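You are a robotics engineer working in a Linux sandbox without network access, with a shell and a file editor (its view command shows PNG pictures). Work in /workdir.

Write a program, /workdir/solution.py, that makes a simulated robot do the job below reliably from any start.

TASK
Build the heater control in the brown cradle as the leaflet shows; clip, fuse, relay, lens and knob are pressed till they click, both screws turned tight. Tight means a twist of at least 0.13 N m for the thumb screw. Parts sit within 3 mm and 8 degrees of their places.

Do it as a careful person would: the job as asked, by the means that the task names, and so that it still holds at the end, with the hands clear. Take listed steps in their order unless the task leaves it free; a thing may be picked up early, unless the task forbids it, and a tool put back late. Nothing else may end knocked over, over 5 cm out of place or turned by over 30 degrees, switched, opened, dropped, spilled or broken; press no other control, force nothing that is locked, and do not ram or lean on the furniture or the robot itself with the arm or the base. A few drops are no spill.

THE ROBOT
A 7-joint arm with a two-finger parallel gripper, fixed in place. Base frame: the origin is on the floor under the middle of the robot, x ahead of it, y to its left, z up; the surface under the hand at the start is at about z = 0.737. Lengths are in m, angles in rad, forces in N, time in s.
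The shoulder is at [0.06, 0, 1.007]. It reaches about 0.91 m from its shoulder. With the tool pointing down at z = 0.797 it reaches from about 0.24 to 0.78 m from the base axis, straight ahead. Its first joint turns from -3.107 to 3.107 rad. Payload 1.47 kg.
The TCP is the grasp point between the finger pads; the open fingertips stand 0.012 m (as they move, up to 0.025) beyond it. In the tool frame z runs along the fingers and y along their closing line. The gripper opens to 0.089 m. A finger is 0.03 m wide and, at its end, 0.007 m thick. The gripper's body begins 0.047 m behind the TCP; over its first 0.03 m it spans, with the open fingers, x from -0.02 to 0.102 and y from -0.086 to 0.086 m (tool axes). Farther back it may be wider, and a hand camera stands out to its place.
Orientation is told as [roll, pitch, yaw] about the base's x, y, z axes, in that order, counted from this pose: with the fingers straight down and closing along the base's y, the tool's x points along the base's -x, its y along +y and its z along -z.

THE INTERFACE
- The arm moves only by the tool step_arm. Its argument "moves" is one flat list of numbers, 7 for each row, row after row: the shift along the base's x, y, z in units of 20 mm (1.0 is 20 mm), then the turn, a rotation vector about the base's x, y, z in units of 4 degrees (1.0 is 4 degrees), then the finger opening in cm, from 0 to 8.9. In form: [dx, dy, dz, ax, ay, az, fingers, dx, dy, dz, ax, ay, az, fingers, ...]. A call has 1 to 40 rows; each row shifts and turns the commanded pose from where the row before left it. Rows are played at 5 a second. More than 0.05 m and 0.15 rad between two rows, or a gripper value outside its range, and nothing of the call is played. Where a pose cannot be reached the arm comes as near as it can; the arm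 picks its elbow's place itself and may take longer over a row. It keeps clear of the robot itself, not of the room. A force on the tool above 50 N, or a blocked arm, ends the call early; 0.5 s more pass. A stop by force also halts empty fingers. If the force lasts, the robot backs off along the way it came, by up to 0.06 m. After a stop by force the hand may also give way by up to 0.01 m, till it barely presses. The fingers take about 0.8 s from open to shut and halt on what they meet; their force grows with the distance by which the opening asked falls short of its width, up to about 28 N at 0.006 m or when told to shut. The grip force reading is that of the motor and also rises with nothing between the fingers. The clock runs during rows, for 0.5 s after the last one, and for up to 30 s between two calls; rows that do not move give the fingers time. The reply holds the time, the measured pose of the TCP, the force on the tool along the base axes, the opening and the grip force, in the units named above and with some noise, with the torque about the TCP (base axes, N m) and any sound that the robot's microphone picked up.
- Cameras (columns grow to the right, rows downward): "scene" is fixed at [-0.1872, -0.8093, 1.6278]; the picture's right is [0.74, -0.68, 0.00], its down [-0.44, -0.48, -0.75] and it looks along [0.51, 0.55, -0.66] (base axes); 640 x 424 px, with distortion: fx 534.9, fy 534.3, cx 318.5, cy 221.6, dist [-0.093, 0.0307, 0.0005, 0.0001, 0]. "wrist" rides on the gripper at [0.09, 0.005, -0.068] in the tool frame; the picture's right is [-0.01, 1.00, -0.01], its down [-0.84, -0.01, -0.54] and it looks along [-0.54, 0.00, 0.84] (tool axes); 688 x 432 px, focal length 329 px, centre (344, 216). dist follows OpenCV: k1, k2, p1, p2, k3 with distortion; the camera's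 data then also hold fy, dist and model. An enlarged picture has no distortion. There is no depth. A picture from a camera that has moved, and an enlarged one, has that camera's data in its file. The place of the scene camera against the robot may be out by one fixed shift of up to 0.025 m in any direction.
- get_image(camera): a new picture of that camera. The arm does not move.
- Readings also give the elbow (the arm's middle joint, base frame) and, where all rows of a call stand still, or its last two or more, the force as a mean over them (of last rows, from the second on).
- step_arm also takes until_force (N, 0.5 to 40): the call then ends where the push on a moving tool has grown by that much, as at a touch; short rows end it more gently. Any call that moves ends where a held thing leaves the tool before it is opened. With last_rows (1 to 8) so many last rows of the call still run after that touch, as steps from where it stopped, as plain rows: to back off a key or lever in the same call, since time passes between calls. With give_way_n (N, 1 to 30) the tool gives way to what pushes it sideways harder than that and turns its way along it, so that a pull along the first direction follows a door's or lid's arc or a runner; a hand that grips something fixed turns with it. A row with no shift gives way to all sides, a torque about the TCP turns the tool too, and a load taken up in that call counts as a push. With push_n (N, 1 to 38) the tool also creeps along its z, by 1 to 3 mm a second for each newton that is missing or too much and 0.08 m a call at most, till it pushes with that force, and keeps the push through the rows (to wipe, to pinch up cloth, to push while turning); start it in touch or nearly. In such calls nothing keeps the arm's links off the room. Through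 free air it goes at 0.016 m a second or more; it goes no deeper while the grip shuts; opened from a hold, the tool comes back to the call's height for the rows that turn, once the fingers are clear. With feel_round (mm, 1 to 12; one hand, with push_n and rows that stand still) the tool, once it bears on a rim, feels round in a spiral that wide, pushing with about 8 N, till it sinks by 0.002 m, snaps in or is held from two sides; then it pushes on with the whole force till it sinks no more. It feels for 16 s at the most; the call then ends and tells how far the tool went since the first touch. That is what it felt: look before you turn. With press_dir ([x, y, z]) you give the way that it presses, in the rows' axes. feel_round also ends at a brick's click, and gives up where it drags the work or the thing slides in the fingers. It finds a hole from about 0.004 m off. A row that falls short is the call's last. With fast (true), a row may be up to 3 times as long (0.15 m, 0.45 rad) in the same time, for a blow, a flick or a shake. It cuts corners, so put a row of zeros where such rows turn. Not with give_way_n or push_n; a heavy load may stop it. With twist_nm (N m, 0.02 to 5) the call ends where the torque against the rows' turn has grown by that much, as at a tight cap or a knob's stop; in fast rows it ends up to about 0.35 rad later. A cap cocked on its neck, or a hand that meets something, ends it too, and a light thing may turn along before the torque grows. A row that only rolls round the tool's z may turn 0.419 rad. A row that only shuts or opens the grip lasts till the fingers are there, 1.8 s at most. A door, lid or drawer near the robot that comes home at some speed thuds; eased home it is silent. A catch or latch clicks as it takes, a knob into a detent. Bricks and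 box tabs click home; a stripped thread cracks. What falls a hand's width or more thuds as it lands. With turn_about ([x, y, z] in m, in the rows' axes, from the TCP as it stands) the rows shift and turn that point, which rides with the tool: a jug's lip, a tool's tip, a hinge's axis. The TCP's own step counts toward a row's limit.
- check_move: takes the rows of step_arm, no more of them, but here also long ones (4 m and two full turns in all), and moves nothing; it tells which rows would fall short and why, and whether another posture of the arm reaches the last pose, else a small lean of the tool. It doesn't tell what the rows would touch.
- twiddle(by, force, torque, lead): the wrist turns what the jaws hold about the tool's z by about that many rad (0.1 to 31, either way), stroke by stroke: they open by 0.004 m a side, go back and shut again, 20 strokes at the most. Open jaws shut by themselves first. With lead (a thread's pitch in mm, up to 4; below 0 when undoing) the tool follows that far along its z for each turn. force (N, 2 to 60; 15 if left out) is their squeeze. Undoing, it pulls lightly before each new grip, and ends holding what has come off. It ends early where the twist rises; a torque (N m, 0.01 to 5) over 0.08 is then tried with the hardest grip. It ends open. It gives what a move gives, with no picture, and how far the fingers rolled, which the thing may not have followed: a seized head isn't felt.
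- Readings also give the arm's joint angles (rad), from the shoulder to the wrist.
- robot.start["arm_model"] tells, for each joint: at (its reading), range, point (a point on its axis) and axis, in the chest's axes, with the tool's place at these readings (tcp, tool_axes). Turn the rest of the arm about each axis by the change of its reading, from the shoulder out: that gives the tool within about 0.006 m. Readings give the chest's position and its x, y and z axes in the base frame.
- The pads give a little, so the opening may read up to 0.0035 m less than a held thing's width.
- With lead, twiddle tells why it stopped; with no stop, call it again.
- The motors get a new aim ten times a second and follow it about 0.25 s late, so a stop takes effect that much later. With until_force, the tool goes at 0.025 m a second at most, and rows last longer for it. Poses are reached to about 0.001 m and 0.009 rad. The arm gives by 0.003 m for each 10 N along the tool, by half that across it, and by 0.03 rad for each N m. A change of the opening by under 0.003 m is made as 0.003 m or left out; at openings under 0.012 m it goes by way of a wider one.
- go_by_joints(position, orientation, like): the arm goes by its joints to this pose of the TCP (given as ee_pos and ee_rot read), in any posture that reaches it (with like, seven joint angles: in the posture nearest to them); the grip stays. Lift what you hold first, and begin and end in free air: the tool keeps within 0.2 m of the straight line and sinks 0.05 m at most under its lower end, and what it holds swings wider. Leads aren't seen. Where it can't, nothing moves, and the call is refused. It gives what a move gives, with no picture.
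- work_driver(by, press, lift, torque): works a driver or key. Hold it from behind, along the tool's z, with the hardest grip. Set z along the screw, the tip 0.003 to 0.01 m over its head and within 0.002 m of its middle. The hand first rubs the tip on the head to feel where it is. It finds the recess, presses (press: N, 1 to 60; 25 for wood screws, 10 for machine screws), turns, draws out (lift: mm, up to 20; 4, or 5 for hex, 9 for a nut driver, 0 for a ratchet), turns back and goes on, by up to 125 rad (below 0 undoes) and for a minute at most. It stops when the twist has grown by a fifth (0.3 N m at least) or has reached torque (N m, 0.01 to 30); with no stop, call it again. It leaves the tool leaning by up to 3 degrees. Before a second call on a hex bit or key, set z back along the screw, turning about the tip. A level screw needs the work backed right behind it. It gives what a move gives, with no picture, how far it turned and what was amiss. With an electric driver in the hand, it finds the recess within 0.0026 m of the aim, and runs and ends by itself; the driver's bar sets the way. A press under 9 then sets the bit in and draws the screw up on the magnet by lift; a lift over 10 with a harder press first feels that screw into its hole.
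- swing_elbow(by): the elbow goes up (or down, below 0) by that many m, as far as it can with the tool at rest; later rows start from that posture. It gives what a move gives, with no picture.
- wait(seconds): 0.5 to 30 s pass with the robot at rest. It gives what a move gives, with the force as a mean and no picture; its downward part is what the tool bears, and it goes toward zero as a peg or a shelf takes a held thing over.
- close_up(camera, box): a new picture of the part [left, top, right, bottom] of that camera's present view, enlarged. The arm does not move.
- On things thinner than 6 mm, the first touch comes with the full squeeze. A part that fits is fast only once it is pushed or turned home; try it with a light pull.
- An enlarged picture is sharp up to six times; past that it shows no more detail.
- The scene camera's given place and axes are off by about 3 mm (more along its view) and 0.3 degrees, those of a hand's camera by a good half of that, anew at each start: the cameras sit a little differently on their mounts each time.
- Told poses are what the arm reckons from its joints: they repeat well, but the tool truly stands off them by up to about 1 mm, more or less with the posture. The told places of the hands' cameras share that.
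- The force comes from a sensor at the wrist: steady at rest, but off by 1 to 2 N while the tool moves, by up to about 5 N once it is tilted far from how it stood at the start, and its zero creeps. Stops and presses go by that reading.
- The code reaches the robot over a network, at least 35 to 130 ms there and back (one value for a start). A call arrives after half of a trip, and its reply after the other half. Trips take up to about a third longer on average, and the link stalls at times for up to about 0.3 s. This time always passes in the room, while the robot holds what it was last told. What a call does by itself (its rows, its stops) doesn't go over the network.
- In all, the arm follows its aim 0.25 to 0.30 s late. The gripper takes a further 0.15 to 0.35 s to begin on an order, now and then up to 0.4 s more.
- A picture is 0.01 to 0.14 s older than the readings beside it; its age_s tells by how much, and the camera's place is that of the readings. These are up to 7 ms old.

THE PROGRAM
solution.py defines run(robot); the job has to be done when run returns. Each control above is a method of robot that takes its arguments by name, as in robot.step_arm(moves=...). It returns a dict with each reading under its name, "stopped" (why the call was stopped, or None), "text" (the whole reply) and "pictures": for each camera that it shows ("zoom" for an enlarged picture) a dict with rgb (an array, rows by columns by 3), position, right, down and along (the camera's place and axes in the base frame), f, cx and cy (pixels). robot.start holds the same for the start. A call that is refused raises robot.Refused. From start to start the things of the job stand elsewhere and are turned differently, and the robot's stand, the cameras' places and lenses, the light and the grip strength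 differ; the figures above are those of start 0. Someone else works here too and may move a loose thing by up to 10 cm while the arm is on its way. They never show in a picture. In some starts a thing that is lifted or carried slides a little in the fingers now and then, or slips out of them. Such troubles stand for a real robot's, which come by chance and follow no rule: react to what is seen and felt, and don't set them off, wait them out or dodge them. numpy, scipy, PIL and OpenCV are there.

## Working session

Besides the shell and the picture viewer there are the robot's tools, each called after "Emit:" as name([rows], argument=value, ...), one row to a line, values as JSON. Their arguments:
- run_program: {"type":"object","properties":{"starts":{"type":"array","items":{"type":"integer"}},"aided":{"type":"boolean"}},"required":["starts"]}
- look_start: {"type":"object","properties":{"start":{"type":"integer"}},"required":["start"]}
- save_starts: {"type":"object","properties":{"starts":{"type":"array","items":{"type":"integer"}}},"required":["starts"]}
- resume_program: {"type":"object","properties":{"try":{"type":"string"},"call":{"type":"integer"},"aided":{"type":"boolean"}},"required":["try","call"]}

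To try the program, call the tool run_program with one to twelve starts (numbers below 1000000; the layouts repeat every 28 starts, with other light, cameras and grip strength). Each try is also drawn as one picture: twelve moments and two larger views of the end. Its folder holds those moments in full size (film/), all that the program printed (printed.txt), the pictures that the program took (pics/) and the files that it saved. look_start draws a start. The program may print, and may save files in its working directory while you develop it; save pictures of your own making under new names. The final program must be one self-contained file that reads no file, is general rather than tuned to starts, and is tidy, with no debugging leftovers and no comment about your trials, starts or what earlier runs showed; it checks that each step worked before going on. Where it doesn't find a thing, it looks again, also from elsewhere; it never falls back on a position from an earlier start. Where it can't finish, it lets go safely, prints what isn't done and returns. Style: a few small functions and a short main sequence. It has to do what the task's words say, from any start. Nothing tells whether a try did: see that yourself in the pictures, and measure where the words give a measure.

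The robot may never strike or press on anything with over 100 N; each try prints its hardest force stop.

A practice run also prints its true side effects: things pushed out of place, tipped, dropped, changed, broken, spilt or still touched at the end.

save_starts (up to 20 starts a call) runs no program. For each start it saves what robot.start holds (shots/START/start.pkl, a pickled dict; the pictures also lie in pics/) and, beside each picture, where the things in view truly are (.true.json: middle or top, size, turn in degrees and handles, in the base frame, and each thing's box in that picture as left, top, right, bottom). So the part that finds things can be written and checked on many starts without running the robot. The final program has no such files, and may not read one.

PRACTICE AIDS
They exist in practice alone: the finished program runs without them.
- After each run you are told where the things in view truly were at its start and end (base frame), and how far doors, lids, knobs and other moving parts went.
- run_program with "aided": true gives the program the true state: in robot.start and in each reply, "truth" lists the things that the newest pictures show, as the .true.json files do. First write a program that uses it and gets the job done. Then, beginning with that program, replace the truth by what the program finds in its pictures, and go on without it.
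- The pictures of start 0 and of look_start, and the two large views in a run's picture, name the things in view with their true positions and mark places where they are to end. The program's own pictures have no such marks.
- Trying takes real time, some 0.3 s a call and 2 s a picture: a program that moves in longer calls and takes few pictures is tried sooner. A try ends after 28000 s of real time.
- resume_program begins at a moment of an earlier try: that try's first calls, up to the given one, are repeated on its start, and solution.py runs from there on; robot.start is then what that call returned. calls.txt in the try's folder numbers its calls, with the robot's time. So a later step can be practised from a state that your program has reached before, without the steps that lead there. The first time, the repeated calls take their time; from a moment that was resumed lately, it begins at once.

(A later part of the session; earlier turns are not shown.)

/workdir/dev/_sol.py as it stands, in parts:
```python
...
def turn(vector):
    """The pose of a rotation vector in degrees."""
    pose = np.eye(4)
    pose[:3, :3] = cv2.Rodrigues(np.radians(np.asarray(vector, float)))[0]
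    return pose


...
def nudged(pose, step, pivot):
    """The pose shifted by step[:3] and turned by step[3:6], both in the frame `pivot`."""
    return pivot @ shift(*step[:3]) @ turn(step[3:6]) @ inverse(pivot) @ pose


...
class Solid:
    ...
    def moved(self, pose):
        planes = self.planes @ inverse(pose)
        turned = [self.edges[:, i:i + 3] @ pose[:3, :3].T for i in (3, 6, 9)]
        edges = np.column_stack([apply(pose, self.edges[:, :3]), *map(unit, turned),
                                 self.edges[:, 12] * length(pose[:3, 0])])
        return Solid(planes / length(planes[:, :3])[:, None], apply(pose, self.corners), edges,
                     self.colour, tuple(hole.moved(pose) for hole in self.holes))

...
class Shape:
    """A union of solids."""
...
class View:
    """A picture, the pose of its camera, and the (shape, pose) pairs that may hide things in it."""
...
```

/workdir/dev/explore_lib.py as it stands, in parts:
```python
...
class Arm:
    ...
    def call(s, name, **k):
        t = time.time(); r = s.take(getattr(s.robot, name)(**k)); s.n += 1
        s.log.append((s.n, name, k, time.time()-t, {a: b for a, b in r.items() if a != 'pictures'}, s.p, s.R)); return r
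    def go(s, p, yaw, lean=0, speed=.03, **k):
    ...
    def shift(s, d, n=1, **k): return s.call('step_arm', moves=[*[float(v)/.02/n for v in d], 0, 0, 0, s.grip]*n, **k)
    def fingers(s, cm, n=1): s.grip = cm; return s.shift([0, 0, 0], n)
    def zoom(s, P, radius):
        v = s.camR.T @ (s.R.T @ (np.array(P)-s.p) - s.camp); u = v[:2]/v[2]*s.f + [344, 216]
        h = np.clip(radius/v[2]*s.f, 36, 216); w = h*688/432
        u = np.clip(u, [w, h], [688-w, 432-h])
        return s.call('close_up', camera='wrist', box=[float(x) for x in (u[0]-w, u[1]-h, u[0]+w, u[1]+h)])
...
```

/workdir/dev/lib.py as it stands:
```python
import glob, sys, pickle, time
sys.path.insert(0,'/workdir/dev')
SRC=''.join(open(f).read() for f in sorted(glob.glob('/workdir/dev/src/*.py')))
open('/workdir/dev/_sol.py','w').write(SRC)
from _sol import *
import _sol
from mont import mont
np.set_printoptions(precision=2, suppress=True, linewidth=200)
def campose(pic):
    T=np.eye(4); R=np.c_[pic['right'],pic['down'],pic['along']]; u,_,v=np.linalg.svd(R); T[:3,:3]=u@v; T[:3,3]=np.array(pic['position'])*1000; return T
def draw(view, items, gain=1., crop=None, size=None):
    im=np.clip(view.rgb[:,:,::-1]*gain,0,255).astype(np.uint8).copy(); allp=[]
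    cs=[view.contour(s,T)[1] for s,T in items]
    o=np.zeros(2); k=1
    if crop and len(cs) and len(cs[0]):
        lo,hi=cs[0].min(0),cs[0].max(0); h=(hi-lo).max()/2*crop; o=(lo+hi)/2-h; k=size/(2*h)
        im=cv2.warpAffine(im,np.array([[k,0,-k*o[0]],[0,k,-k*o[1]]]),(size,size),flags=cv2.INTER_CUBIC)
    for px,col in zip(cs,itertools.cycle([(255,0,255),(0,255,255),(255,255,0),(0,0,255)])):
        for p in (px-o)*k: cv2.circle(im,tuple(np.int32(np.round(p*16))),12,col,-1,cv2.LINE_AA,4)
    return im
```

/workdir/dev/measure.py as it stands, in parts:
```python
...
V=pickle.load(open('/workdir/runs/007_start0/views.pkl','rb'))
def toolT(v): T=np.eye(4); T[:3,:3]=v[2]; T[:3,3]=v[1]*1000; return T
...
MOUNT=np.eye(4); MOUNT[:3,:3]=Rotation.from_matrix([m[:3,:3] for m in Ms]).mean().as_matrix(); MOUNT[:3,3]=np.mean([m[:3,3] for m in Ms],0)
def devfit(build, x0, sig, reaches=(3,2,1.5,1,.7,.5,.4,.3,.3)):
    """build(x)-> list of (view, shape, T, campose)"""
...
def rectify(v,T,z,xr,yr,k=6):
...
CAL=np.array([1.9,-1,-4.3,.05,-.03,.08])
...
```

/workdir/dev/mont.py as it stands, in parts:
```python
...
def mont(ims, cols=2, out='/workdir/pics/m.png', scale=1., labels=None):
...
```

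View /workdir/pics/m2.png

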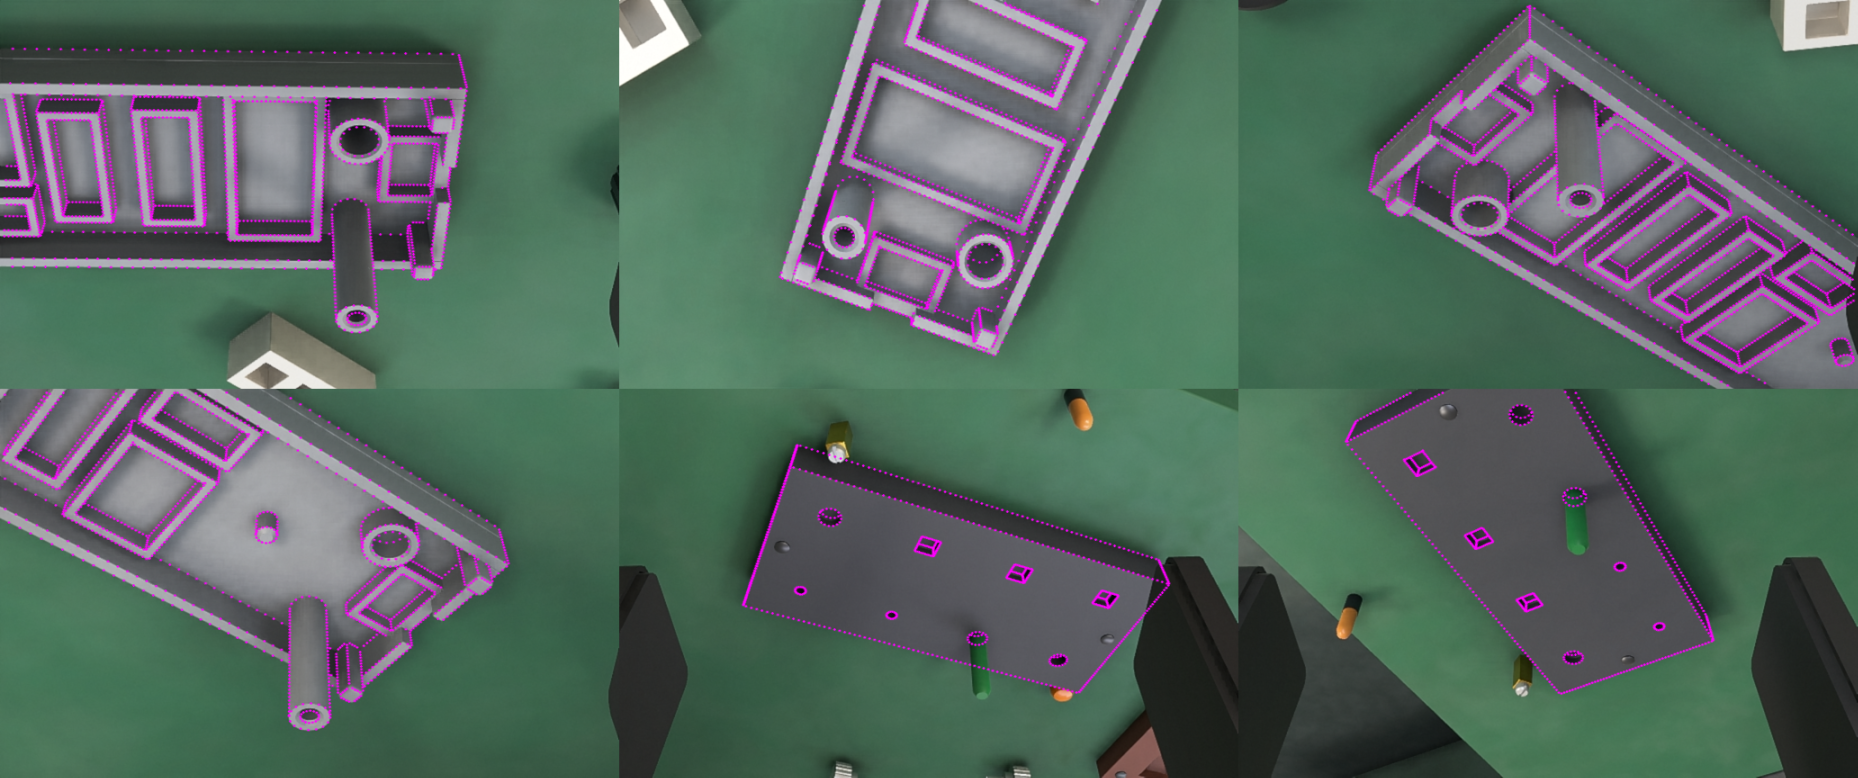

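View /workdir/pics/m.png

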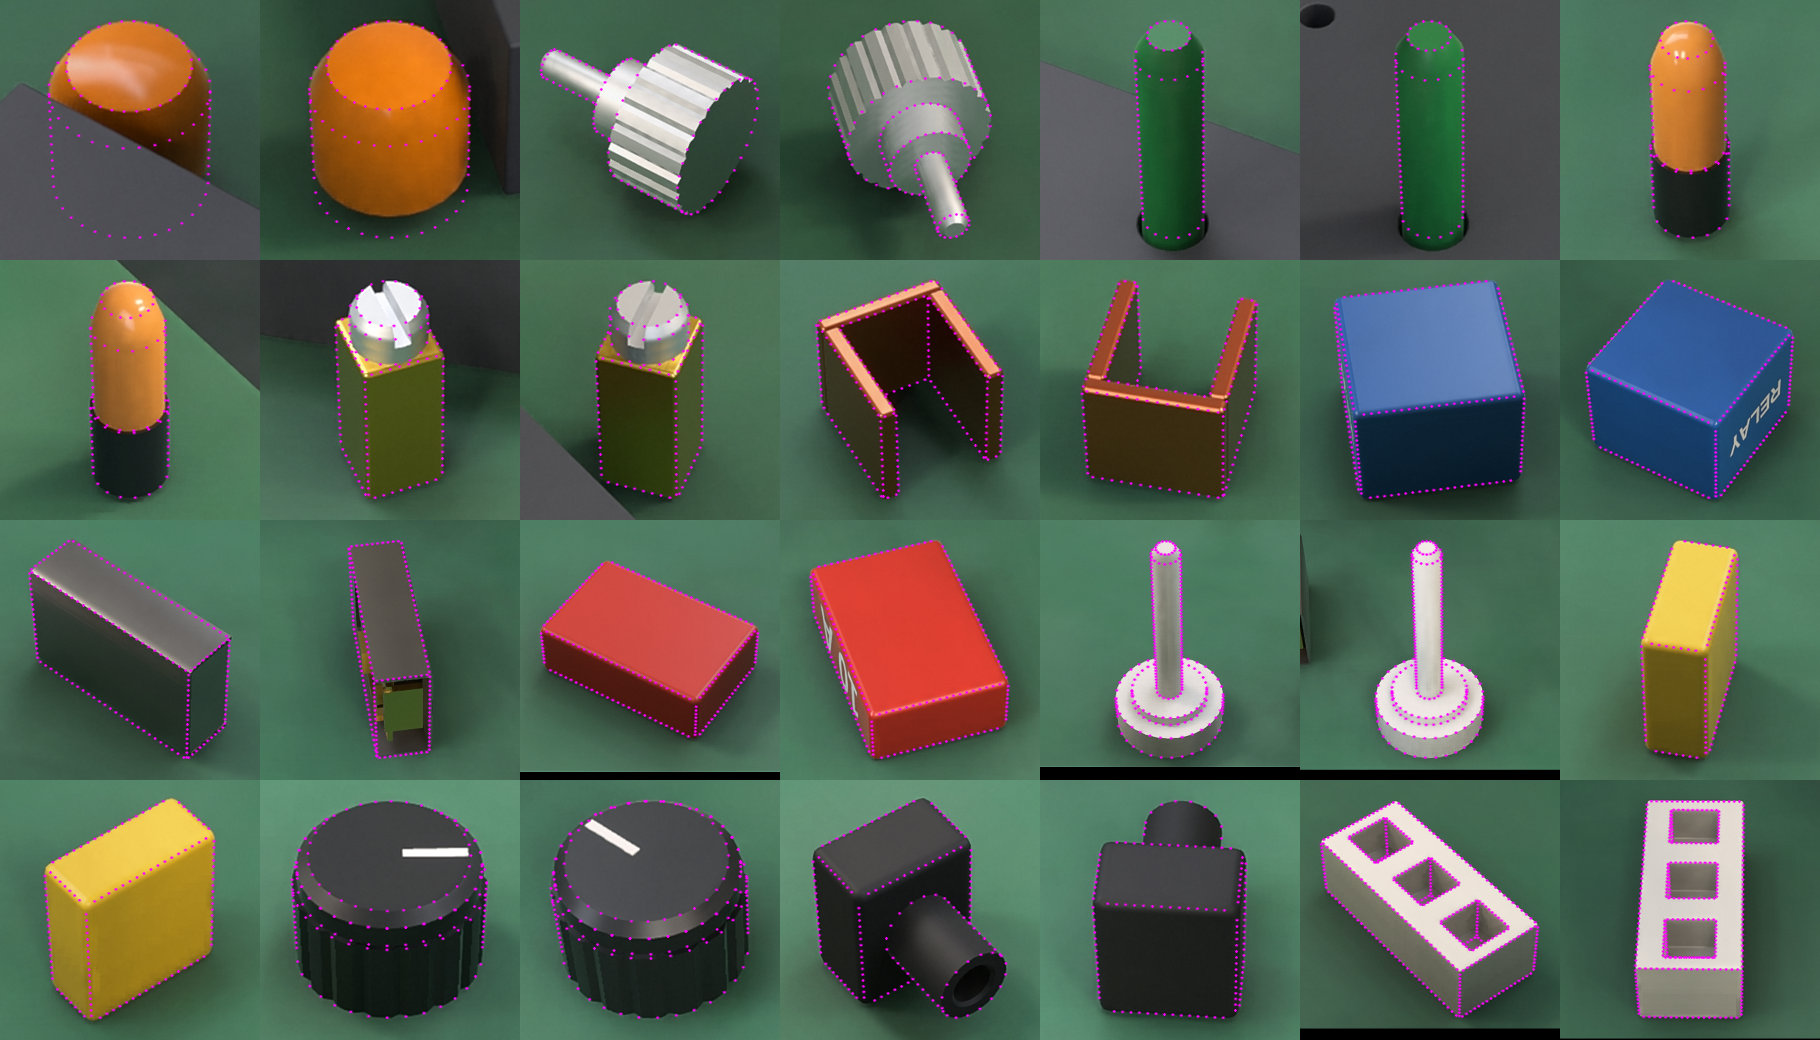

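```bash
cd /workdir && cat dev/explore_lib.py > solution.py; cat >> solution.py <<'EOF'
def run(robot):
    a = Arm(robot); D=np.radians
    S=robot.start['pictures']['scene']; out={}
    def sz(P,rad):
        v=np.c_[S['right'],S['down'],S['along']].T@(P-S['position']); u=v[:2]/v[2]*S['f']+[S['cx'],S['cy']]; h=max(36,rad/v[2]*S['f']); w=h*1.5
        return (a.call('close_up',camera='scene',box=[float(x) for x in (u[0]-w,u[1]-h,u[0]+w,u[1]+h)])['pictures']['zoom'],a.p,a.R,a.r['grip_width'],a.q)
    P=np.array([.45,.15,.95])
    a.go([.45,.15,1.0],D(0))
    for yaw,w in ((0,0),(-90,0),(-90,8.9),(180,0)):
        a.go(P,D(yaw)); a.fingers(w,2)
        out['hand',yaw,w]=sz(P+[0,0,.11],.17); out['tip',yaw,w]=sz(P+[0,0,.0],.03)
    for w in (8.9,6,4,2,1,0):
        a.fingers(w,2); out['fingerz',w]=(a.zoom(a.p+[0,0,-.01],.022+w*.002)['pictures']['zoom'],a.p,a.R,a.r['grip_width'])
    pickle.dump(out,open('views.pkl','wb'))
    a.go([.42,.26,.80],D(200))
    for f in (2,2,2,5):
        r=a.shift([0,0,-.05],25,until_force=f); print(r['text'] if f==5 else (r['stopped'],a.p,r['ft_force']))
        r=a.shift([0,0,0],2); print(a.p,r['ft_force'])
        r=a.shift([0,0,.01],2); print(a.p,r['ft_force'])
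    r=a.shift([0,0,-.016],40,until_force=2);print(r['stopped'],a.p,r['ft_force'])
    for i in range(4): r=a.shift([0,0,-.0015],2); print(a.p,r['ft_force'])
    r=a.shift([0,0,.016],2); print(a.p,r['ft_force'])
    r=a.shift([0,0,.05],2)
    print(robot.check_move(moves=[30,0,0,0,0,0,0]))
    print(robot.check_move(moves=[1,0,0,0,0,0,0]))
EOF
```

```text
(no output)
```

Emit:
run_program(starts=[4])

```text
start 4: the program crashed; ended at 7 s after 4 calls; force stops 0; side effects: none; picture: runs/008_start4/film.png
truly, at the start (base frame, m): grey chassis middle [0.274, 0.715, 0.761], turned 84.0 degrees; ceramic terminal block middle [0.153, 0.577, 0.749], turned 175.0 degrees; brass terminal middle [0.584, 0.459, 0.753], turned -74.0 degrees; brass terminal middle [0.365, 0.386, 0.753], turned 152.0 degrees; brass terminal middle [0.548, 0.532, 0.753], turned -72.0 degrees; bimetal cut-out middle [0.326, 0.464, 0.752], turned 25.0 degrees; yellow capacitor middle [0.092, 0.517, 0.752], turned 149.0 degrees; cord grommet middle [0.195, 0.622, 0.752], turned 0.0 degrees; cord grommet middle [0.006, 0.603, 0.752], turned -128.0 degrees; neon lamp middle [0.652, 0.125, 0.755], turned -107.0 degrees; white cam spindle middle [0.259, 0.411, 0.768], turned 160.0 degrees; green reset plunger middle [0.57, 0.267, 0.771], turned -41.0 degrees; cream cover middle [0.646, 0.34, 0.756], turned 98.0 degrees; copper saddle clip middle [0.201, 0.539, 0.749], turned 107.0 degrees; red fuse carrier middle [0.534, 0.489, 0.748], turned 127.0 degrees; blue relay middle [0.211, 0.473, 0.752], turned -122.0 degrees
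truly, at the end (base frame, m): grey chassis middle [0.274, 0.715, 0.761], turned 84.0 degrees; ceramic terminal block middle [0.153, 0.577, 0.749], turned 175.0 degrees; brass terminal middle [0.584, 0.459, 0.753], turned -74.0 degrees; brass terminal middle [0.365, 0.386, 0.753], turned 152.0 degrees; brass terminal middle [0.548, 0.532, 0.753], turned -72.0 degrees; bimetal cut-out middle [0.326, 0.464, 0.752], turned 25.0 degrees; yellow capacitor middle [0.092, 0.517, 0.752], turned 149.0 degrees; cord grommet middle [0.195, 0.622, 0.752], turned 0.0 degrees; cord grommet middle [0.006, 0.603, 0.752], turned -128.0 degrees; neon lamp middle [0.652, 0.125, 0.755], turned -107.0 degrees; white cam spindle middle [0.259, 0.411, 0.768], turned 160.0 degrees; green reset plunger middle [0.57, 0.267, 0.771], turned -41.0 degrees; cream cover middle [0.646, 0.34, 0.756], turned 98.0 degrees; copper saddle clip middle [0.201, 0.539, 0.749], turned 107.0 degrees; red fuse carrier middle [0.534, 0.489, 0.748], turned 127.0 degrees; blue relay middle [0.211, 0.473, 0.752], turned -122.0 degrees
Traceback (most recent call last):
  File "solution.py", line 58, in run
    out['hand',yaw,w]=sz(P+[0,0,.11],.17); out['tip',yaw,w]=sz(P+[0,0,.0],.03)
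                      ~~^^^^^^^^^^^^^^^^^
  File "solution.py", line 53, in sz
    return (a.call('close_up',camera='scene',box=[float(x) for x in (u[0]-w,u[1]-h,u[0]+w,u[1]+h)])['pictures']['zoom'],a.p,a.R,a.r['grip_width'],a.q)
            ~~~~~~^^^^^^^^^^^^^^^^^^^^^^^^^^^^^^^^^^^^^^^^^^^^^^^^^^^^^^^^^^^^^^^^^^^^^^^^^^^^^^^^^
  File "solution.py", line 19, in call
    t = time.time(); r = s.take(getattr(s.robot, name)(**k)); s.n += 1
                                ~~~~~~~~~~~~~~~~~~~~~~^^^^^
Refused: -19.81255664984512 is not a number from 0 to 424
```

```bash
cd /workdir/dev && cat > m5.py <<'EOF'
from measure import *
W=pickle.load(open('/workdir/runs/008_start4/views.pkl','rb'))
ims=[]
for k,A,xr,yr,s in ((('hand',180,0),turn(90*X),(-120,130),(-300,40),2.4),(('hand',-90,8.9),turn(90*Z)@turn(90*X),(-100,100),(-300,40),2.4),(('tip',180,0),turn(90*X),(-25,25),(-48,34),10),(('tip',-90,0),turn(90*Z)@turn(90*X),(-28,28),(-48,34),10)):
    v=View(W[k][0],campose(W[k][0])); v.rgb=(255*(v.rgb/255)**.6).astype(np.uint8)
    ims.append(rectify(v,toolT(W[k])@A,0,xr,yr,s)[:816])
cv2.imwrite('/workdir/pics/m.png',np.hstack(ims))
EOF
python3 m5.py; head -c 1500 ../runs/008_start4/printed.txt
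```

```text
Traceback (most recent call last):
  File "solution.py", line 58, in run
    out['hand',yaw,w]=sz(P+[0,0,.11],.17); out['tip',yaw,w]=sz(P+[0,0,.0],.03)
                      ~~^^^^^^^^^^^^^^^^^
  File "solution.py", line 53, in sz
    return (a.call('close_up',camera='scene',box=[float(x) for x in (u[0]-w,u[1]-h,u[0]+w,u[1]+h)])['pictures']['zoom'],a.p,a.R,a.r['grip_width'],a.q)
            ~~~~~~^^^^^^^^^^^^^^^^^^^^^^^^^^^^^^^^^^^^^^^^^^^^^^^^^^^^^^^^^^^^^^^^^^^^^^^^^^^^^^^^^
  File "solution.py", line 19, in call
    t = time.time(); r = s.take(getattr(s.robot, name)(**k)); s.n += 1
                                ~~~~~~~~~~~~~~~~~~~~~~^^^^^
Refused: -19.81255664984512 is not a number from 0 to 424Traceback (most recent call last):
  File "/workdir/dev/m5.py", line 2, in <module>
    W=pickle.load(open('/workdir/runs/008_start4/views.pkl','rb'))
                  ~~~~^^^^^^^^^^^^^^^^^^^^^^^^^^^^^^^^^^^^^^^^^^^
FileNotFoundError: [Errno 2] No such file or directory: '/workdir/runs/008_start4/views.pkl'
```

View /workdir/pics/m.png

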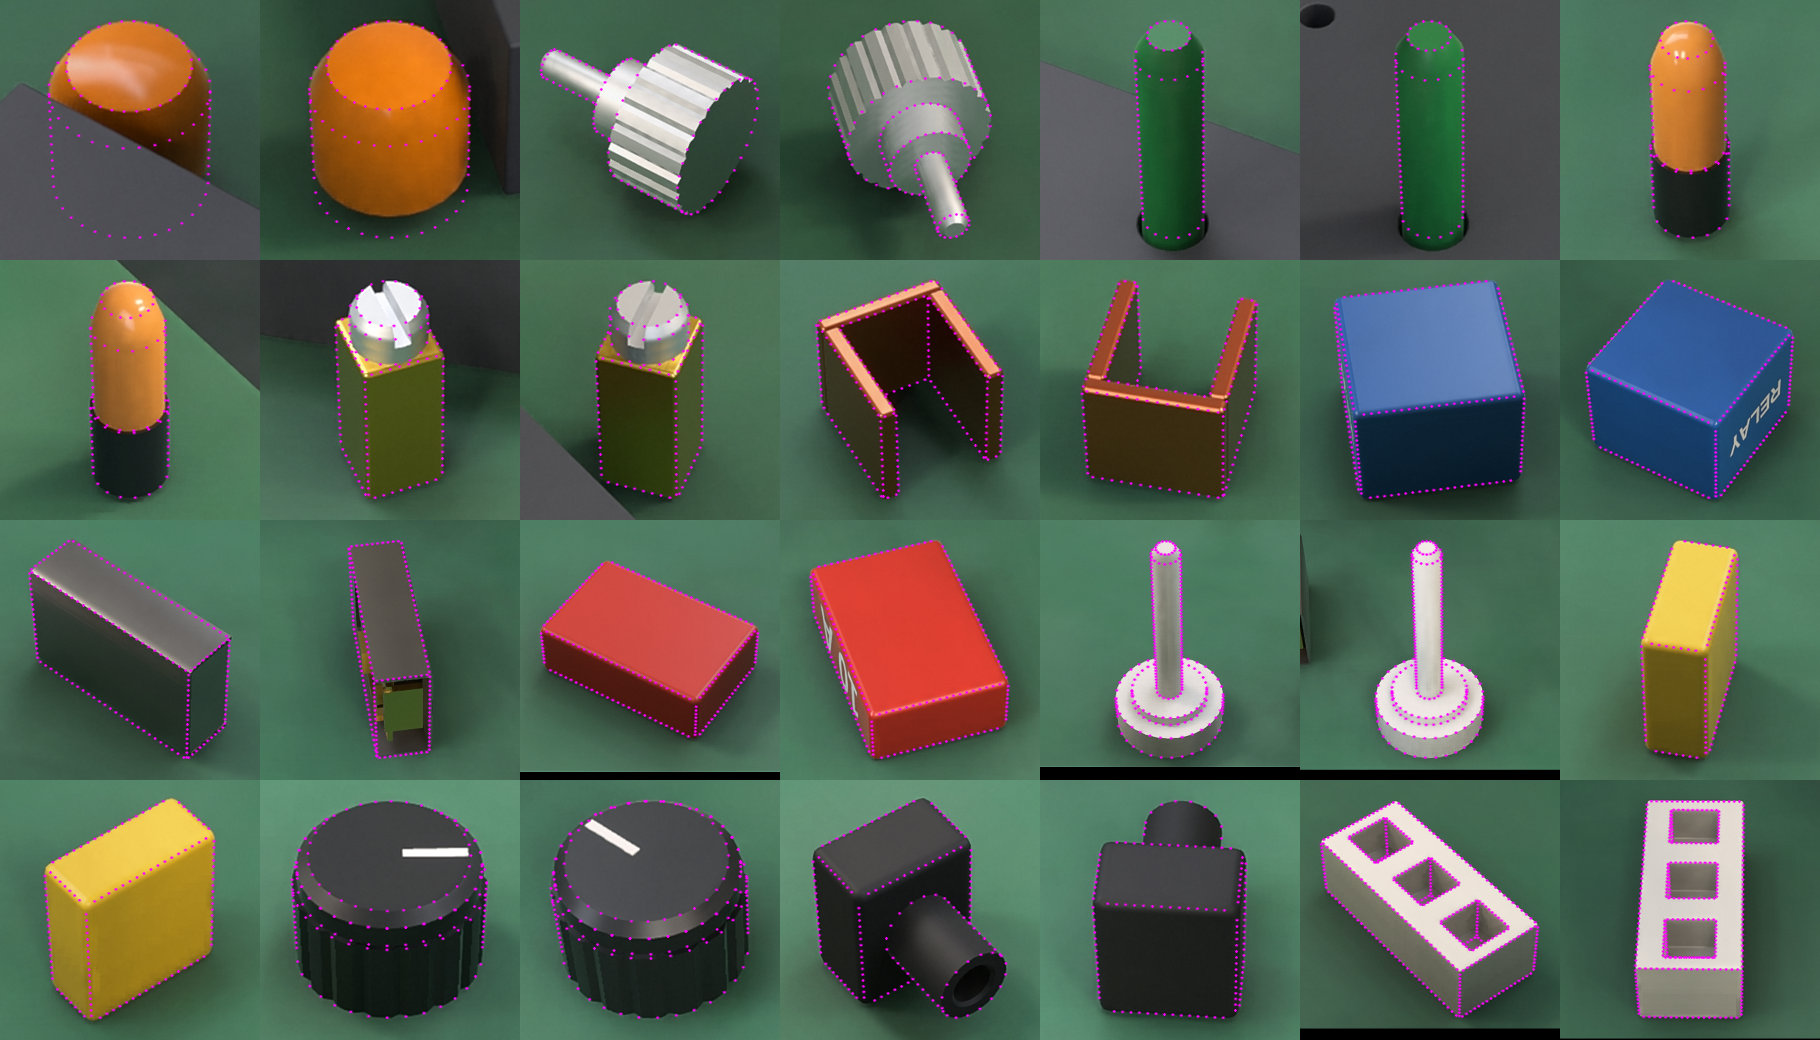

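```bash
cd /workdir && sed -i 's/w=h\*1.5$/w=h*1.5; u=np.clip(u,[w,h],[640-w,424-h])/; s/a.go(\[.42,.26,.80\],D(200))/a.go([.1,.68,.95],D(230)); a.go([.1,.68,.80],D(230))/' solution.py
```

```text
(no output)
```

Emit:
run_program(starts=[4])

```text
start 4: the program ran to its end; ended at 70 s after 52 calls; force stops 0; side effects: none; picture: runs/009_start4/film.png
truly, at the start (base frame, m): grey chassis middle [0.274, 0.715, 0.761], turned 84.0 degrees; ceramic terminal block middle [0.153, 0.577, 0.749], turned 175.0 degrees; brass terminal middle [0.584, 0.459, 0.753], turned -74.0 degrees; brass terminal middle [0.365, 0.386, 0.753], turned 152.0 degrees; brass terminal middle [0.548, 0.532, 0.753], turned -72.0 degrees; bimetal cut-out middle [0.326, 0.464, 0.752], turned 25.0 degrees; yellow capacitor middle [0.092, 0.517, 0.752], turned 149.0 degrees; cord grommet middle [0.195, 0.622, 0.752], turned 0.0 degrees; cord grommet middle [0.006, 0.603, 0.752], turned -128.0 degrees; neon lamp middle [0.652, 0.125, 0.755], turned -107.0 degrees; white cam spindle middle [0.259, 0.411, 0.768], turned 160.0 degrees; green reset plunger middle [0.57, 0.267, 0.771], turned -41.0 degrees; cream cover middle [0.646, 0.34, 0.756], turned 98.0 degrees; copper saddle clip middle [0.201, 0.539, 0.749], turned 107.0 degrees; red fuse carrier middle [0.534, 0.489, 0.748], turned 127.0 degrees; blue relay middle [0.211, 0.473, 0.752], turned -122.0 degrees
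truly, at the end (base frame, m): grey chassis middle [0.274, 0.715, 0.761], turned 84.0 degrees; ceramic terminal block middle [0.153, 0.577, 0.749], turned 175.0 degrees; brass terminal middle [0.584, 0.459, 0.753], turned -74.0 degrees; brass terminal middle [0.365, 0.386, 0.753], turned 152.0 degrees; brass terminal middle [0.548, 0.532, 0.753], turned -72.0 degrees; bimetal cut-out middle [0.326, 0.464, 0.752], turned 25.0 degrees; yellow capacitor middle [0.092, 0.517, 0.752], turned 149.0 degrees; cord grommet middle [0.195, 0.622, 0.752], turned 0.0 degrees; cord grommet middle [0.006, 0.603, 0.752], turned -128.0 degrees; neon lamp middle [0.652, 0.125, 0.755], turned -107.0 degrees; white cam spindle middle [0.259, 0.411, 0.768], turned 160.0 degrees; green reset plunger middle [0.57, 0.267, 0.771], turned -41.0 degrees; cream cover middle [0.646, 0.34, 0.756], turned 98.0 degrees; copper saddle clip middle [0.201, 0.539, 0.749], turned 107.0 degrees; red fuse carrier middle [0.534, 0.489, 0.748], turned 127.0 degrees; blue relay middle [0.211, 0.473, 0.752], turned -122.0 degrees
("stopped in row 18: the force on the tool changed by as much as was asked; the commanded pose now lies on the row's line, as far along as the tool got", array([0.0992, 0.6798, 0.7676]), [-0.3, 0.0, 0.5])
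[0.0991 0.6799 0.7676] [-0.2, 0.1, 0.1]
[0.0992 0.6804 0.7778] [0.0, 0.3, -0.2]
("stopped in row 7: the force on the tool changed by as much as was asked; the commanded pose now lies on the row's line, as far along as the tool got", array([0.099 , 0.6798, 0.7676]), [-0.1, -0.1, 0.3])
[0.0989 0.6799 0.7676] [-0.3, 0.0, -0.1]
[0.0991 0.68   0.7775] [0.2, 0.2, -0.2]
("stopped in row 7: the force on the tool changed by as much as was asked; the commanded pose now lies on the row's line, as far along as the tool got", array([0.0991, 0.68  , 0.7678]), [0.1, -0.4, 0.4])
[0.099  0.6801 0.7678] [0.0, -0.1, -0.1]
[0.0991 0.6801 0.7778] [0.0, -0.1, -0.3]
time: 55.4
ee_pos: [0.0991, 0.6799, 0.7675]
ee_rot: [0.0, -0.002, -2.264]
ft_force: [-0.2, -0.5, 0.7]
wrist_torque: [0.0, -0.04, 0.0]
grip_width: 0.0
finger_force: 22.7
joint angles: [1.361, 0.998, 0.255, 1.133, -0.246, 1.04, 0.75]
elbow: [0.1041, 0.271, 1.1231]
joints allow a turn about the tool's z of: [2.618, -4.014]
chest position: [0.0001, 0.0001, 1.007]
chest axes: [[1.0, 0.0, 0.0], [0.0, 1.0, 0.0], [0.0, 0.0, 1.0]]
stopped in row 8: the force on the tool changed by as much as was asked; the commanded pose now lies on the row's line, as far along as the tool got
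[0.099  0.6801 0.7675] [-0.2, -0.1, 0.0]
[0.0989 0.6794 0.7773] [-0.2, 0.2, -0.8]
stopped in row 28: the force on the tool changed by as much as was asked; the commanded pose now lies on the row's line, as far along as the tool got [0.0988 0.6798 0.7675] [0.1, -0.3, 0.3]
[0.0988 0.6801 0.7675] [0.0, 0.0, 1.8]
[0.0988 0.6801 0.7675] [0.0, -2.5, 5.4]
[0.0988 0.6801 0.7675] [0.0, -4.4, 8.3]
[0.0988 0.6801 0.7675] [-0.2, -5.4, 9.7]
[0.0989 0.6795 0.7762] [-0.2, -0.2, -0.4]
{'stopped': None, 'text': 'would fall short: row 1 (row 1: the arm is stretched; short by 0.396 m and 0.0 rad; no clear posture reaches the last pose from here)', 'would fall short': 'row 1 (row 1: the arm is stretched; short by 0.396 m and 0.0 rad; no clear posture reaches the last pose from here)', 'pictures': {}}
{'stopped': None, 'text': 'every row is in reach', 'every row is in reach': '', 'pictures': {}}
```

```bash
cd /workdir/dev && sed -i 's/008_start4/009_start4/' m5.py && python3 m5.py; head -c 900 ../runs/009_start4/printed.txt
```

```text
("stopped in row 18: the force on the tool changed by as much as was asked; the commanded pose now lies on the row's line, as far along as the tool got", array([0.0992, 0.6798, 0.7676]), [-0.3, 0.0, 0.5])
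[0.0991 0.6799 0.7676] [-0.2, 0.1, 0.1]
[0.0992 0.6804 0.7778] [0.0, 0.3, -0.2]
("stopped in row 7: the force on the tool changed by as much as was asked; the commanded pose now lies on the row's line, as far along as the tool got", array([0.099 , 0.6798, 0.7676]), [-0.1, -0.1, 0.3])
[0.0989 0.6799 0.7676] [-0.3, 0.0, -0.1]
[0.0991 0.68   0.7775] [0.2, 0.2, -0.2]
("stopped in row 7: the force on the tool changed by as much as was asked; the commanded pose now lies on the row's line, as far along as the tool got", array([0.0991, 0.68  , 0.7678]), [0.1, -0.4, 0.4])
[0.099  0.6801 0.7678] [0.0, -0.1, -0.1]
[0.0991 0.6801 0.7778] [0.0, -0.1, -0.3]
time: 55.4
ee_pos: [0.0991, 0.6799, 0.7675]
```

View /workdir/pics/m.png

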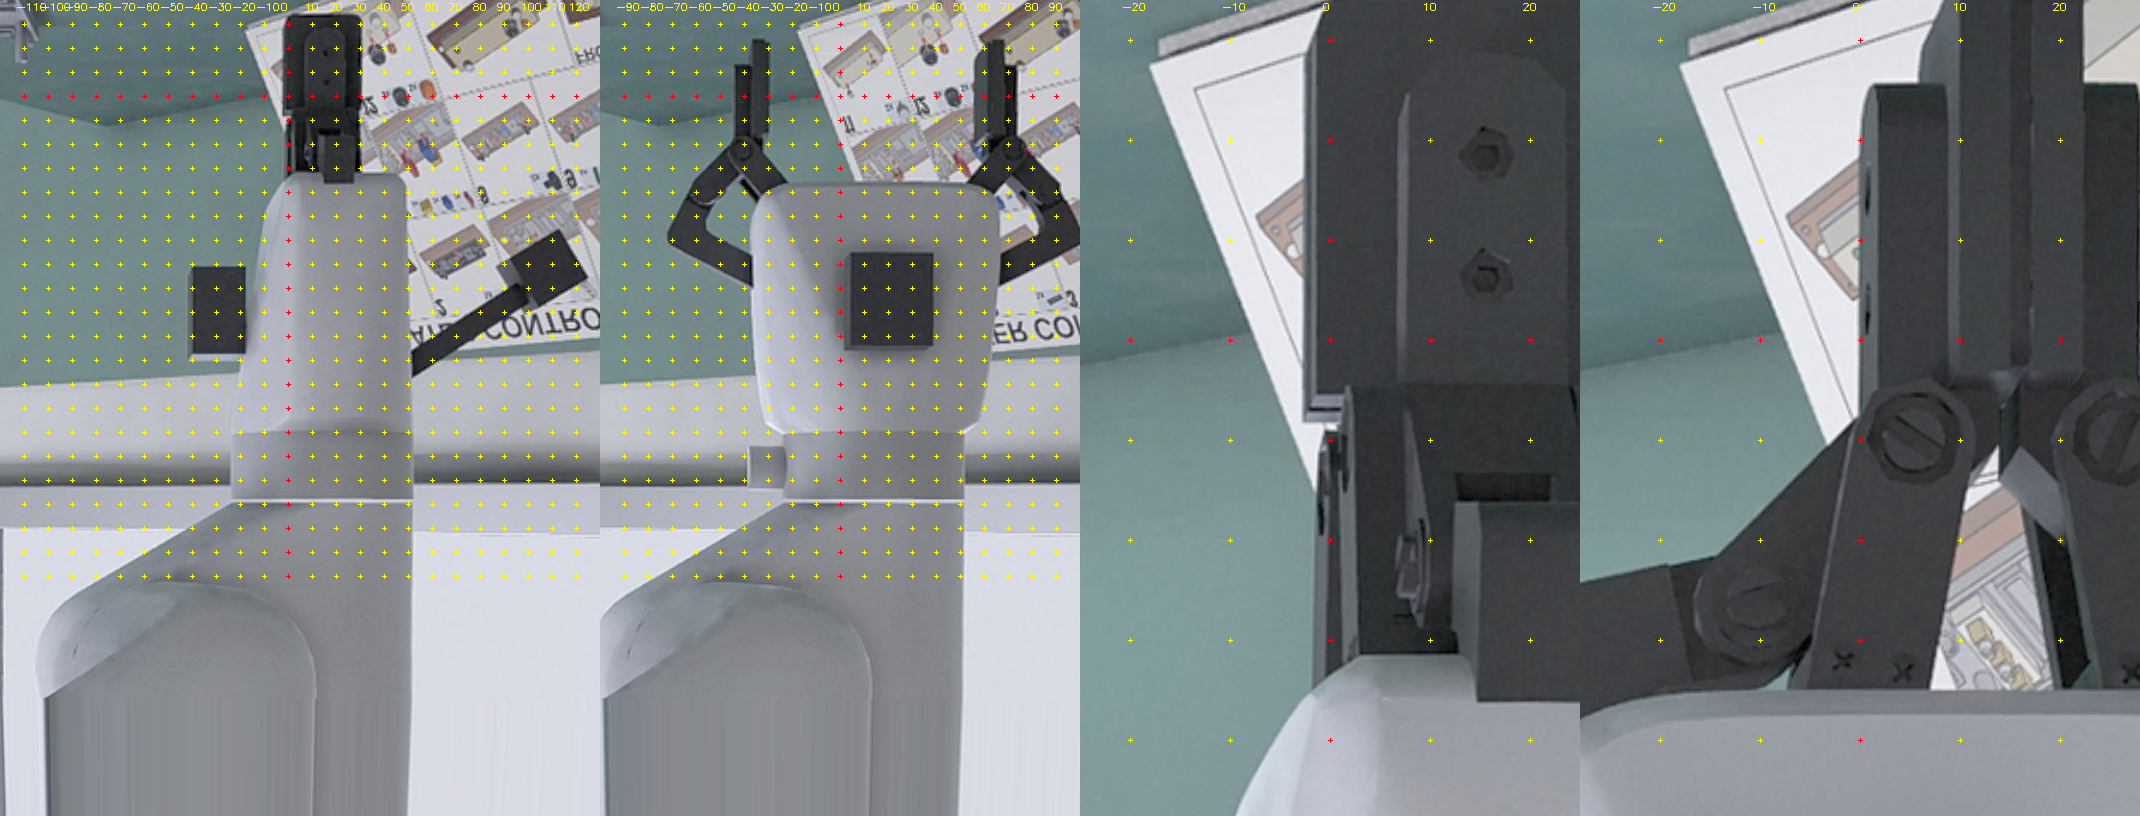

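```bash
cd /workdir/dev && cat > m6.py <<'EOF'
from measure import *
def tipz(w): return np.sqrt(55**2-(w/2-9.03)**2)-30.04
def fingers(w,hw,t,r,dz,dy,pt,pin,rw,rt,rz):
    z=tipz(w)+dz; o=[]
    for s in (-1,1):
        y0=w/2+dy
        for a,b,h,zz in ((pt,t,hw,z),(0,pt,hw-pin,z-pin)):
            y=s*(y0+(a+b)/2)
            o+=[box(2*h,b-a,(z-41,zz-r),'k',(0,y)),box(2*h-2*r,b-a,(z-41,zz),'k',(0,y))]+[rod(2*r,(-(b-a)/2,(b-a)/2),'k').moved(shift(x*(h-r),y,zz-r)@turn(90*X)) for x in (-1,1)]
        o+=[box(2*rw,rt,(z-41,z-rz),'k',(0,s*(y0+t+rt/2)))]
    return o
dims=dict(hw=16,t=7,r=3,dz=0,dy=0,pt=2,pin=1,rw=8.5,rt=7.5,rz=12); names=list(dims)
keys=[('fingerz',w) for w in (8.9,6,4,2,1)]
vs=[View(V[k][0],campose(V[k][0])) for k in keys]
M=nudged(MOUNT,CAL,shift(*MOUNT[:3,3]))
def build(x): return [(v,Shape(fingers(V[k][3]*1000,*x)),np.eye(4),M) for v,k in zip(vs,keys)]
x,sd,med=devfit(build,np.array(list(dims.values()))+.001,[1]*len(dims),reaches=(1.5,1,1,.7,.5,.4,.3))
print(dict(zip(names,x.round(2).tolist())),sd,med)
ims=[]
for v,s,T,C in build(x)[::2]:
    v.rgb=(255*(v.rgb/255)**.5).astype(np.uint8); ims.append(draw(v,[(s,T)]))
mont(ims,3,scale=.9)
EOF
python3 m6.py; python3 - <<'EOF'
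import pickle,numpy as np
from scipy.spatial.transform import Rotation as Rot
np.set_printoptions(precision=4,suppress=True)
for s in (0,4):
    m=pickle.load(open(f'/workdir/shots/{s}/start.pkl','rb'))['arm_model']
    R=np.eye(3);t=np.zeros(3)
    for q,p,a in zip(m['at'],np.array(m['point']),np.array(m['axis'])):
        print(R@p+t,R@a)
        r=Rot.from_rotvec(-q*a/np.linalg.norm(a)).as_matrix(); t=t+R@(p-r@p); R=R@r
    print(R@m['tcp']+t,(R@np.array(m['tool_axes']).T).round(2).tolist())
EOF
```

```text
{'hw': 15.74, 't': 6.97, 'r': 3.57, 'dz': 0.21, 'dy': 0.03, 'pt': 1.97, 'pin': 1.03, 'rw': 7.33, 'rt': 7.07, 'rz': 10.93} [0.04 0.02 0.09 0.03 0.01 0.02 0.03 0.1  0.04 0.12] 0.0876885165039318
[0.06 0.   0.  ] [0. 0. 1.]
[0.06 0.   0.  ] [0.0001 1.     0.    ]
[ 0.06   -0.0001  0.293 ] [0.0001 0.     1.    ]
[0.1125 0.     0.293 ] [ 0.0001  1.     -0.    ]
[ 0.035  -0.      0.6355] [0.0001 0.     1.    ]
[ 0.035  -0.      0.6355] [ 0.0001  1.     -0.0001]
[-0.041   0.      0.7326] [0.0001 0.     1.    ]
[-0.041   0.      0.8824] [[-1.0, -0.0, 0.0], [0.0, -1.0, 0.0], [0.0, 0.0, 1.0]]
[0.06 0.   0.  ] [0. 0. 1.]
[0.06 0.   0.  ] [0. 1. 0.]
[0.0599 0.     0.293 ] [-0.0001  0.      1.    ]
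[0.1125 0.     0.293 ] [ 0.0001  1.     -0.    ]
[0.035  0.     0.6355] [-0.0001  0.      1.    ]
[0.035  0.     0.6355] [-0.  1. -0.]
[-0.0411  0.      0.7325] [-0.0002  0.      1.    ]
[-0.0411  0.      0.8822] [[-1.0, 0.0, -0.0], [-0.0, -1.0, 0.0], [-0.0, 0.0, 1.0]]
```

View /workdir/pics/m.png

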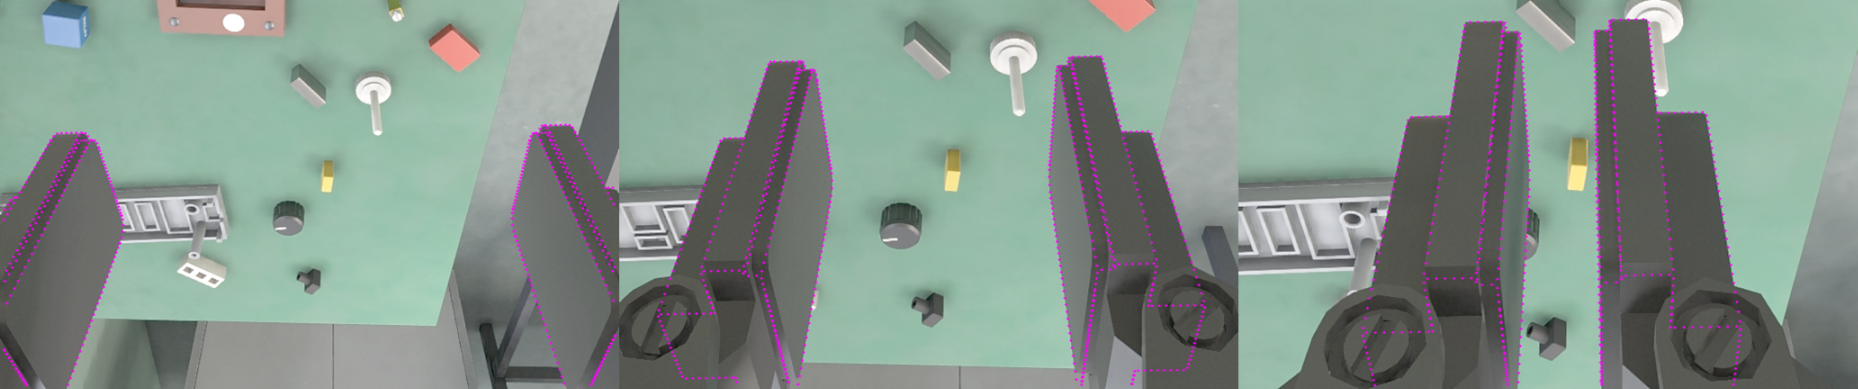

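Emit:
save_starts(starts=[28,29,31,34,56,57,59,62,90,118,33,35,36,37,39,40,41,30,32,38])

```text
shots/28: start.pkl, pics/000_scene.true.json, pics/000_wrist.true.json
shots/29: start.pkl, pics/000_scene.true.json, pics/000_wrist.true.json
shots/31: start.pkl, pics/000_scene.true.json, pics/000_wrist.true.json
shots/34: start.pkl, pics/000_scene.true.json, pics/000_wrist.true.json
shots/56: start.pkl, pics/000_scene.true.json, pics/000_wrist.true.json
shots/57: start.pkl, pics/000_scene.true.json, pics/000_wrist.true.json
shots/59: start.pkl, pics/000_scene.true.json, pics/000_wrist.true.json
shots/62: start.pkl, pics/000_scene.true.json, pics/000_wrist.true.json
shots/90: start.pkl, pics/000_scene.true.json, pics/000_wrist.true.json
shots/118: start.pkl, pics/000_scene.true.json, pics/000_wrist.true.json
shots/33: start.pkl, pics/000_scene.true.json, pics/000_wrist.true.json
shots/35: start.pkl, pics/000_scene.true.json, pics/000_wrist.true.json
shots/36: start.pkl, pics/000_scene.true.json, pics/000_wrist.true.json
shots/37: start.pkl, pics/000_scene.true.json, pics/000_wrist.true.json
shots/39: start.pkl, pics/000_scene.true.json, pics/000_wrist.true.json
shots/40: start.pkl, pics/000_scene.true.json, pics/000_wrist.true.json
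shots/41: start.pkl, pics/000_scene.true.json, pics/000_wrist.true.json
shots/30: start.pkl, pics/000_scene.true.json, pics/000_wrist.true.json
shots/32: start.pkl, pics/000_scene.true.json, pics/000_wrist.true.json
shots/38: start.pkl, pics/000_scene.true.json, pics/000_wrist.true.json
```

```bash
cd /workdir && python3 - <<'EOF'
import json, os, numpy as np
for s in sorted(map(int,os.listdir('shots')),key=lambda s:(s%28,s)):
    t=json.load(open(f'shots/{s}/pics/000_scene.true.json'))['things']
    o=[]
    for x in t:
        c=x['centre']; r=np.hypot(c[0]-.06,c[1]); az=np.degrees(np.arctan2(c[1],c[0]-.06))
        n=x['name'].split()[-1]
        if r>.715: o.append('%s r%d rel%d'%(n,r*1000,(x['yaw']-az+90)%180-90))
        if x['tilt']!=(90 if n in('clip','carrier','relay','screw') else 0): o.append('%s TILT%d'%(n,x['tilt']))
    p=[x for x in t if 'plunger' in x['name']][0]
    print(s%28,s,t[0]['centre'][:2],t[0]['size'][0],p['centre'][:2],t[0]['foot_top_z'][0],'; '.join(o))
EOF
```

```text
0 0 [0.594, 0.215] 0.192 [0.395, -0.341] 0.737 terminal TILT90
0 28 [0.594, 0.215] 0.192 [0.395, -0.341] 0.737 terminal TILT90
0 56 [0.594, 0.216] 0.192 [0.395, -0.341] 0.737 terminal TILT90
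1 1 [0.819, 0.216] 0.204 [0.563, 0.094] 0.744 chassis r789 rel0; capacitor r723 rel-42
1 29 [0.819, 0.216] 0.204 [0.563, 0.094] 0.744 chassis r789 rel0; capacitor r723 rel-42
1 57 [0.819, 0.216] 0.204 [0.563, 0.094] 0.744 chassis r789 rel0; capacitor r723 rel-42
2 2 [0.368, 0.628] 0.194 [0.598, 0.125] 0.736 cover r800 rel89
2 30 [0.368, 0.628] 0.194 [0.598, 0.125] 0.736 cover r800 rel89
3 3 [0.803, 0.348] 0.187 [0.549, 0.235] 0.741 chassis r820 rel3; cover r787 rel19
3 31 [0.803, 0.348] 0.187 [0.549, 0.235] 0.741 chassis r820 rel3; cover r787 rel19
3 59 [0.803, 0.348] 0.187 [0.549, 0.235] 0.741 chassis r820 rel3; cover r787 rel19
4 4 [0.274, 0.715] 0.182 [0.57, 0.267] 0.743 chassis r746 rel10; terminal r721 rel60
4 32 [0.274, 0.715] 0.182 [0.57, 0.267] 0.743 chassis r746 rel10; terminal r721 rel60
5 5 [0.724, 0.323] 0.203 [0.484, -0.267] 0.739 chassis r738 rel44; cover r749 rel14
5 33 [0.724, 0.323] 0.203 [0.484, -0.267] 0.739 chassis r738 rel44; cover r749 rel14
6 6 [0.353, 0.637] 0.182 [0.637, 0.097] 0.735 cover r775 rel-77; relay r759 rel-42; screw r719 rel43
6 34 [0.353, 0.637] 0.182 [0.637, 0.097] 0.735 grommet r780 rel-40; cover r775 rel-77; relay r759 rel-42; screw r719 rel43
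6 62 [0.353, 0.637] 0.182 [0.637, 0.097] 0.735 grommet r780 rel-40; cover r775 rel-77; relay r759 rel-42
6 90 [0.353, 0.637] 0.182 [0.637, 0.097] 0.735 grommet r780 rel-40; cover r775 rel-77; relay r759 rel-42
6 118 [0.353, 0.637] 0.182 [0.637, 0.097] 0.735 grommet r780 rel-40; cover r775 rel-77; relay r759 rel-42
7 7 [0.404, 0.578] 0.188 [0.604, 0.094] 0.734 cover r746 rel-63
7 35 [0.404, 0.578] 0.188 [0.604, 0.094] 0.734 cover r746 rel-63
8 8 [0.099, 0.713] 0.176 [0.44, 0.229] 0.735 
8 36 [0.099, 0.713] 0.176 [0.44, 0.229] 0.735 
9 9 [0.493, 0.333] 0.203 [0.407, -0.271] 0.748 
9 37 [0.493, 0.333] 0.203 [0.407, -0.271] 0.748 
10 10 [0.486, 0.19] 0.191 [0.418, -0.26] 0.736 
10 38 [0.486, 0.19] 0.191 [0.418, -0.26] 0.736 
11 11 [0.176, 0.54] 0.184 [0.541, 0.1] 0.748 terminal TILT90
11 39 [0.176, 0.54] 0.184 [0.541, 0.1] 0.748 terminal TILT90
12 12 [0.31, 0.658] 0.178 [0.654, 0.102] 0.739 lamp r762 rel-1; cover r802 rel1
12 40 [0.31, 0.658] 0.178 [0.654, 0.102] 0.739 lamp r762 rel-1; cover r802 rel1
13 13 [0.395, 0.705] 0.203 [0.584, 0.123] 0.74 chassis r780 rel22
13 41 [0.395, 0.705] 0.203 [0.584, 0.123] 0.74 chassis r780 rel22
```

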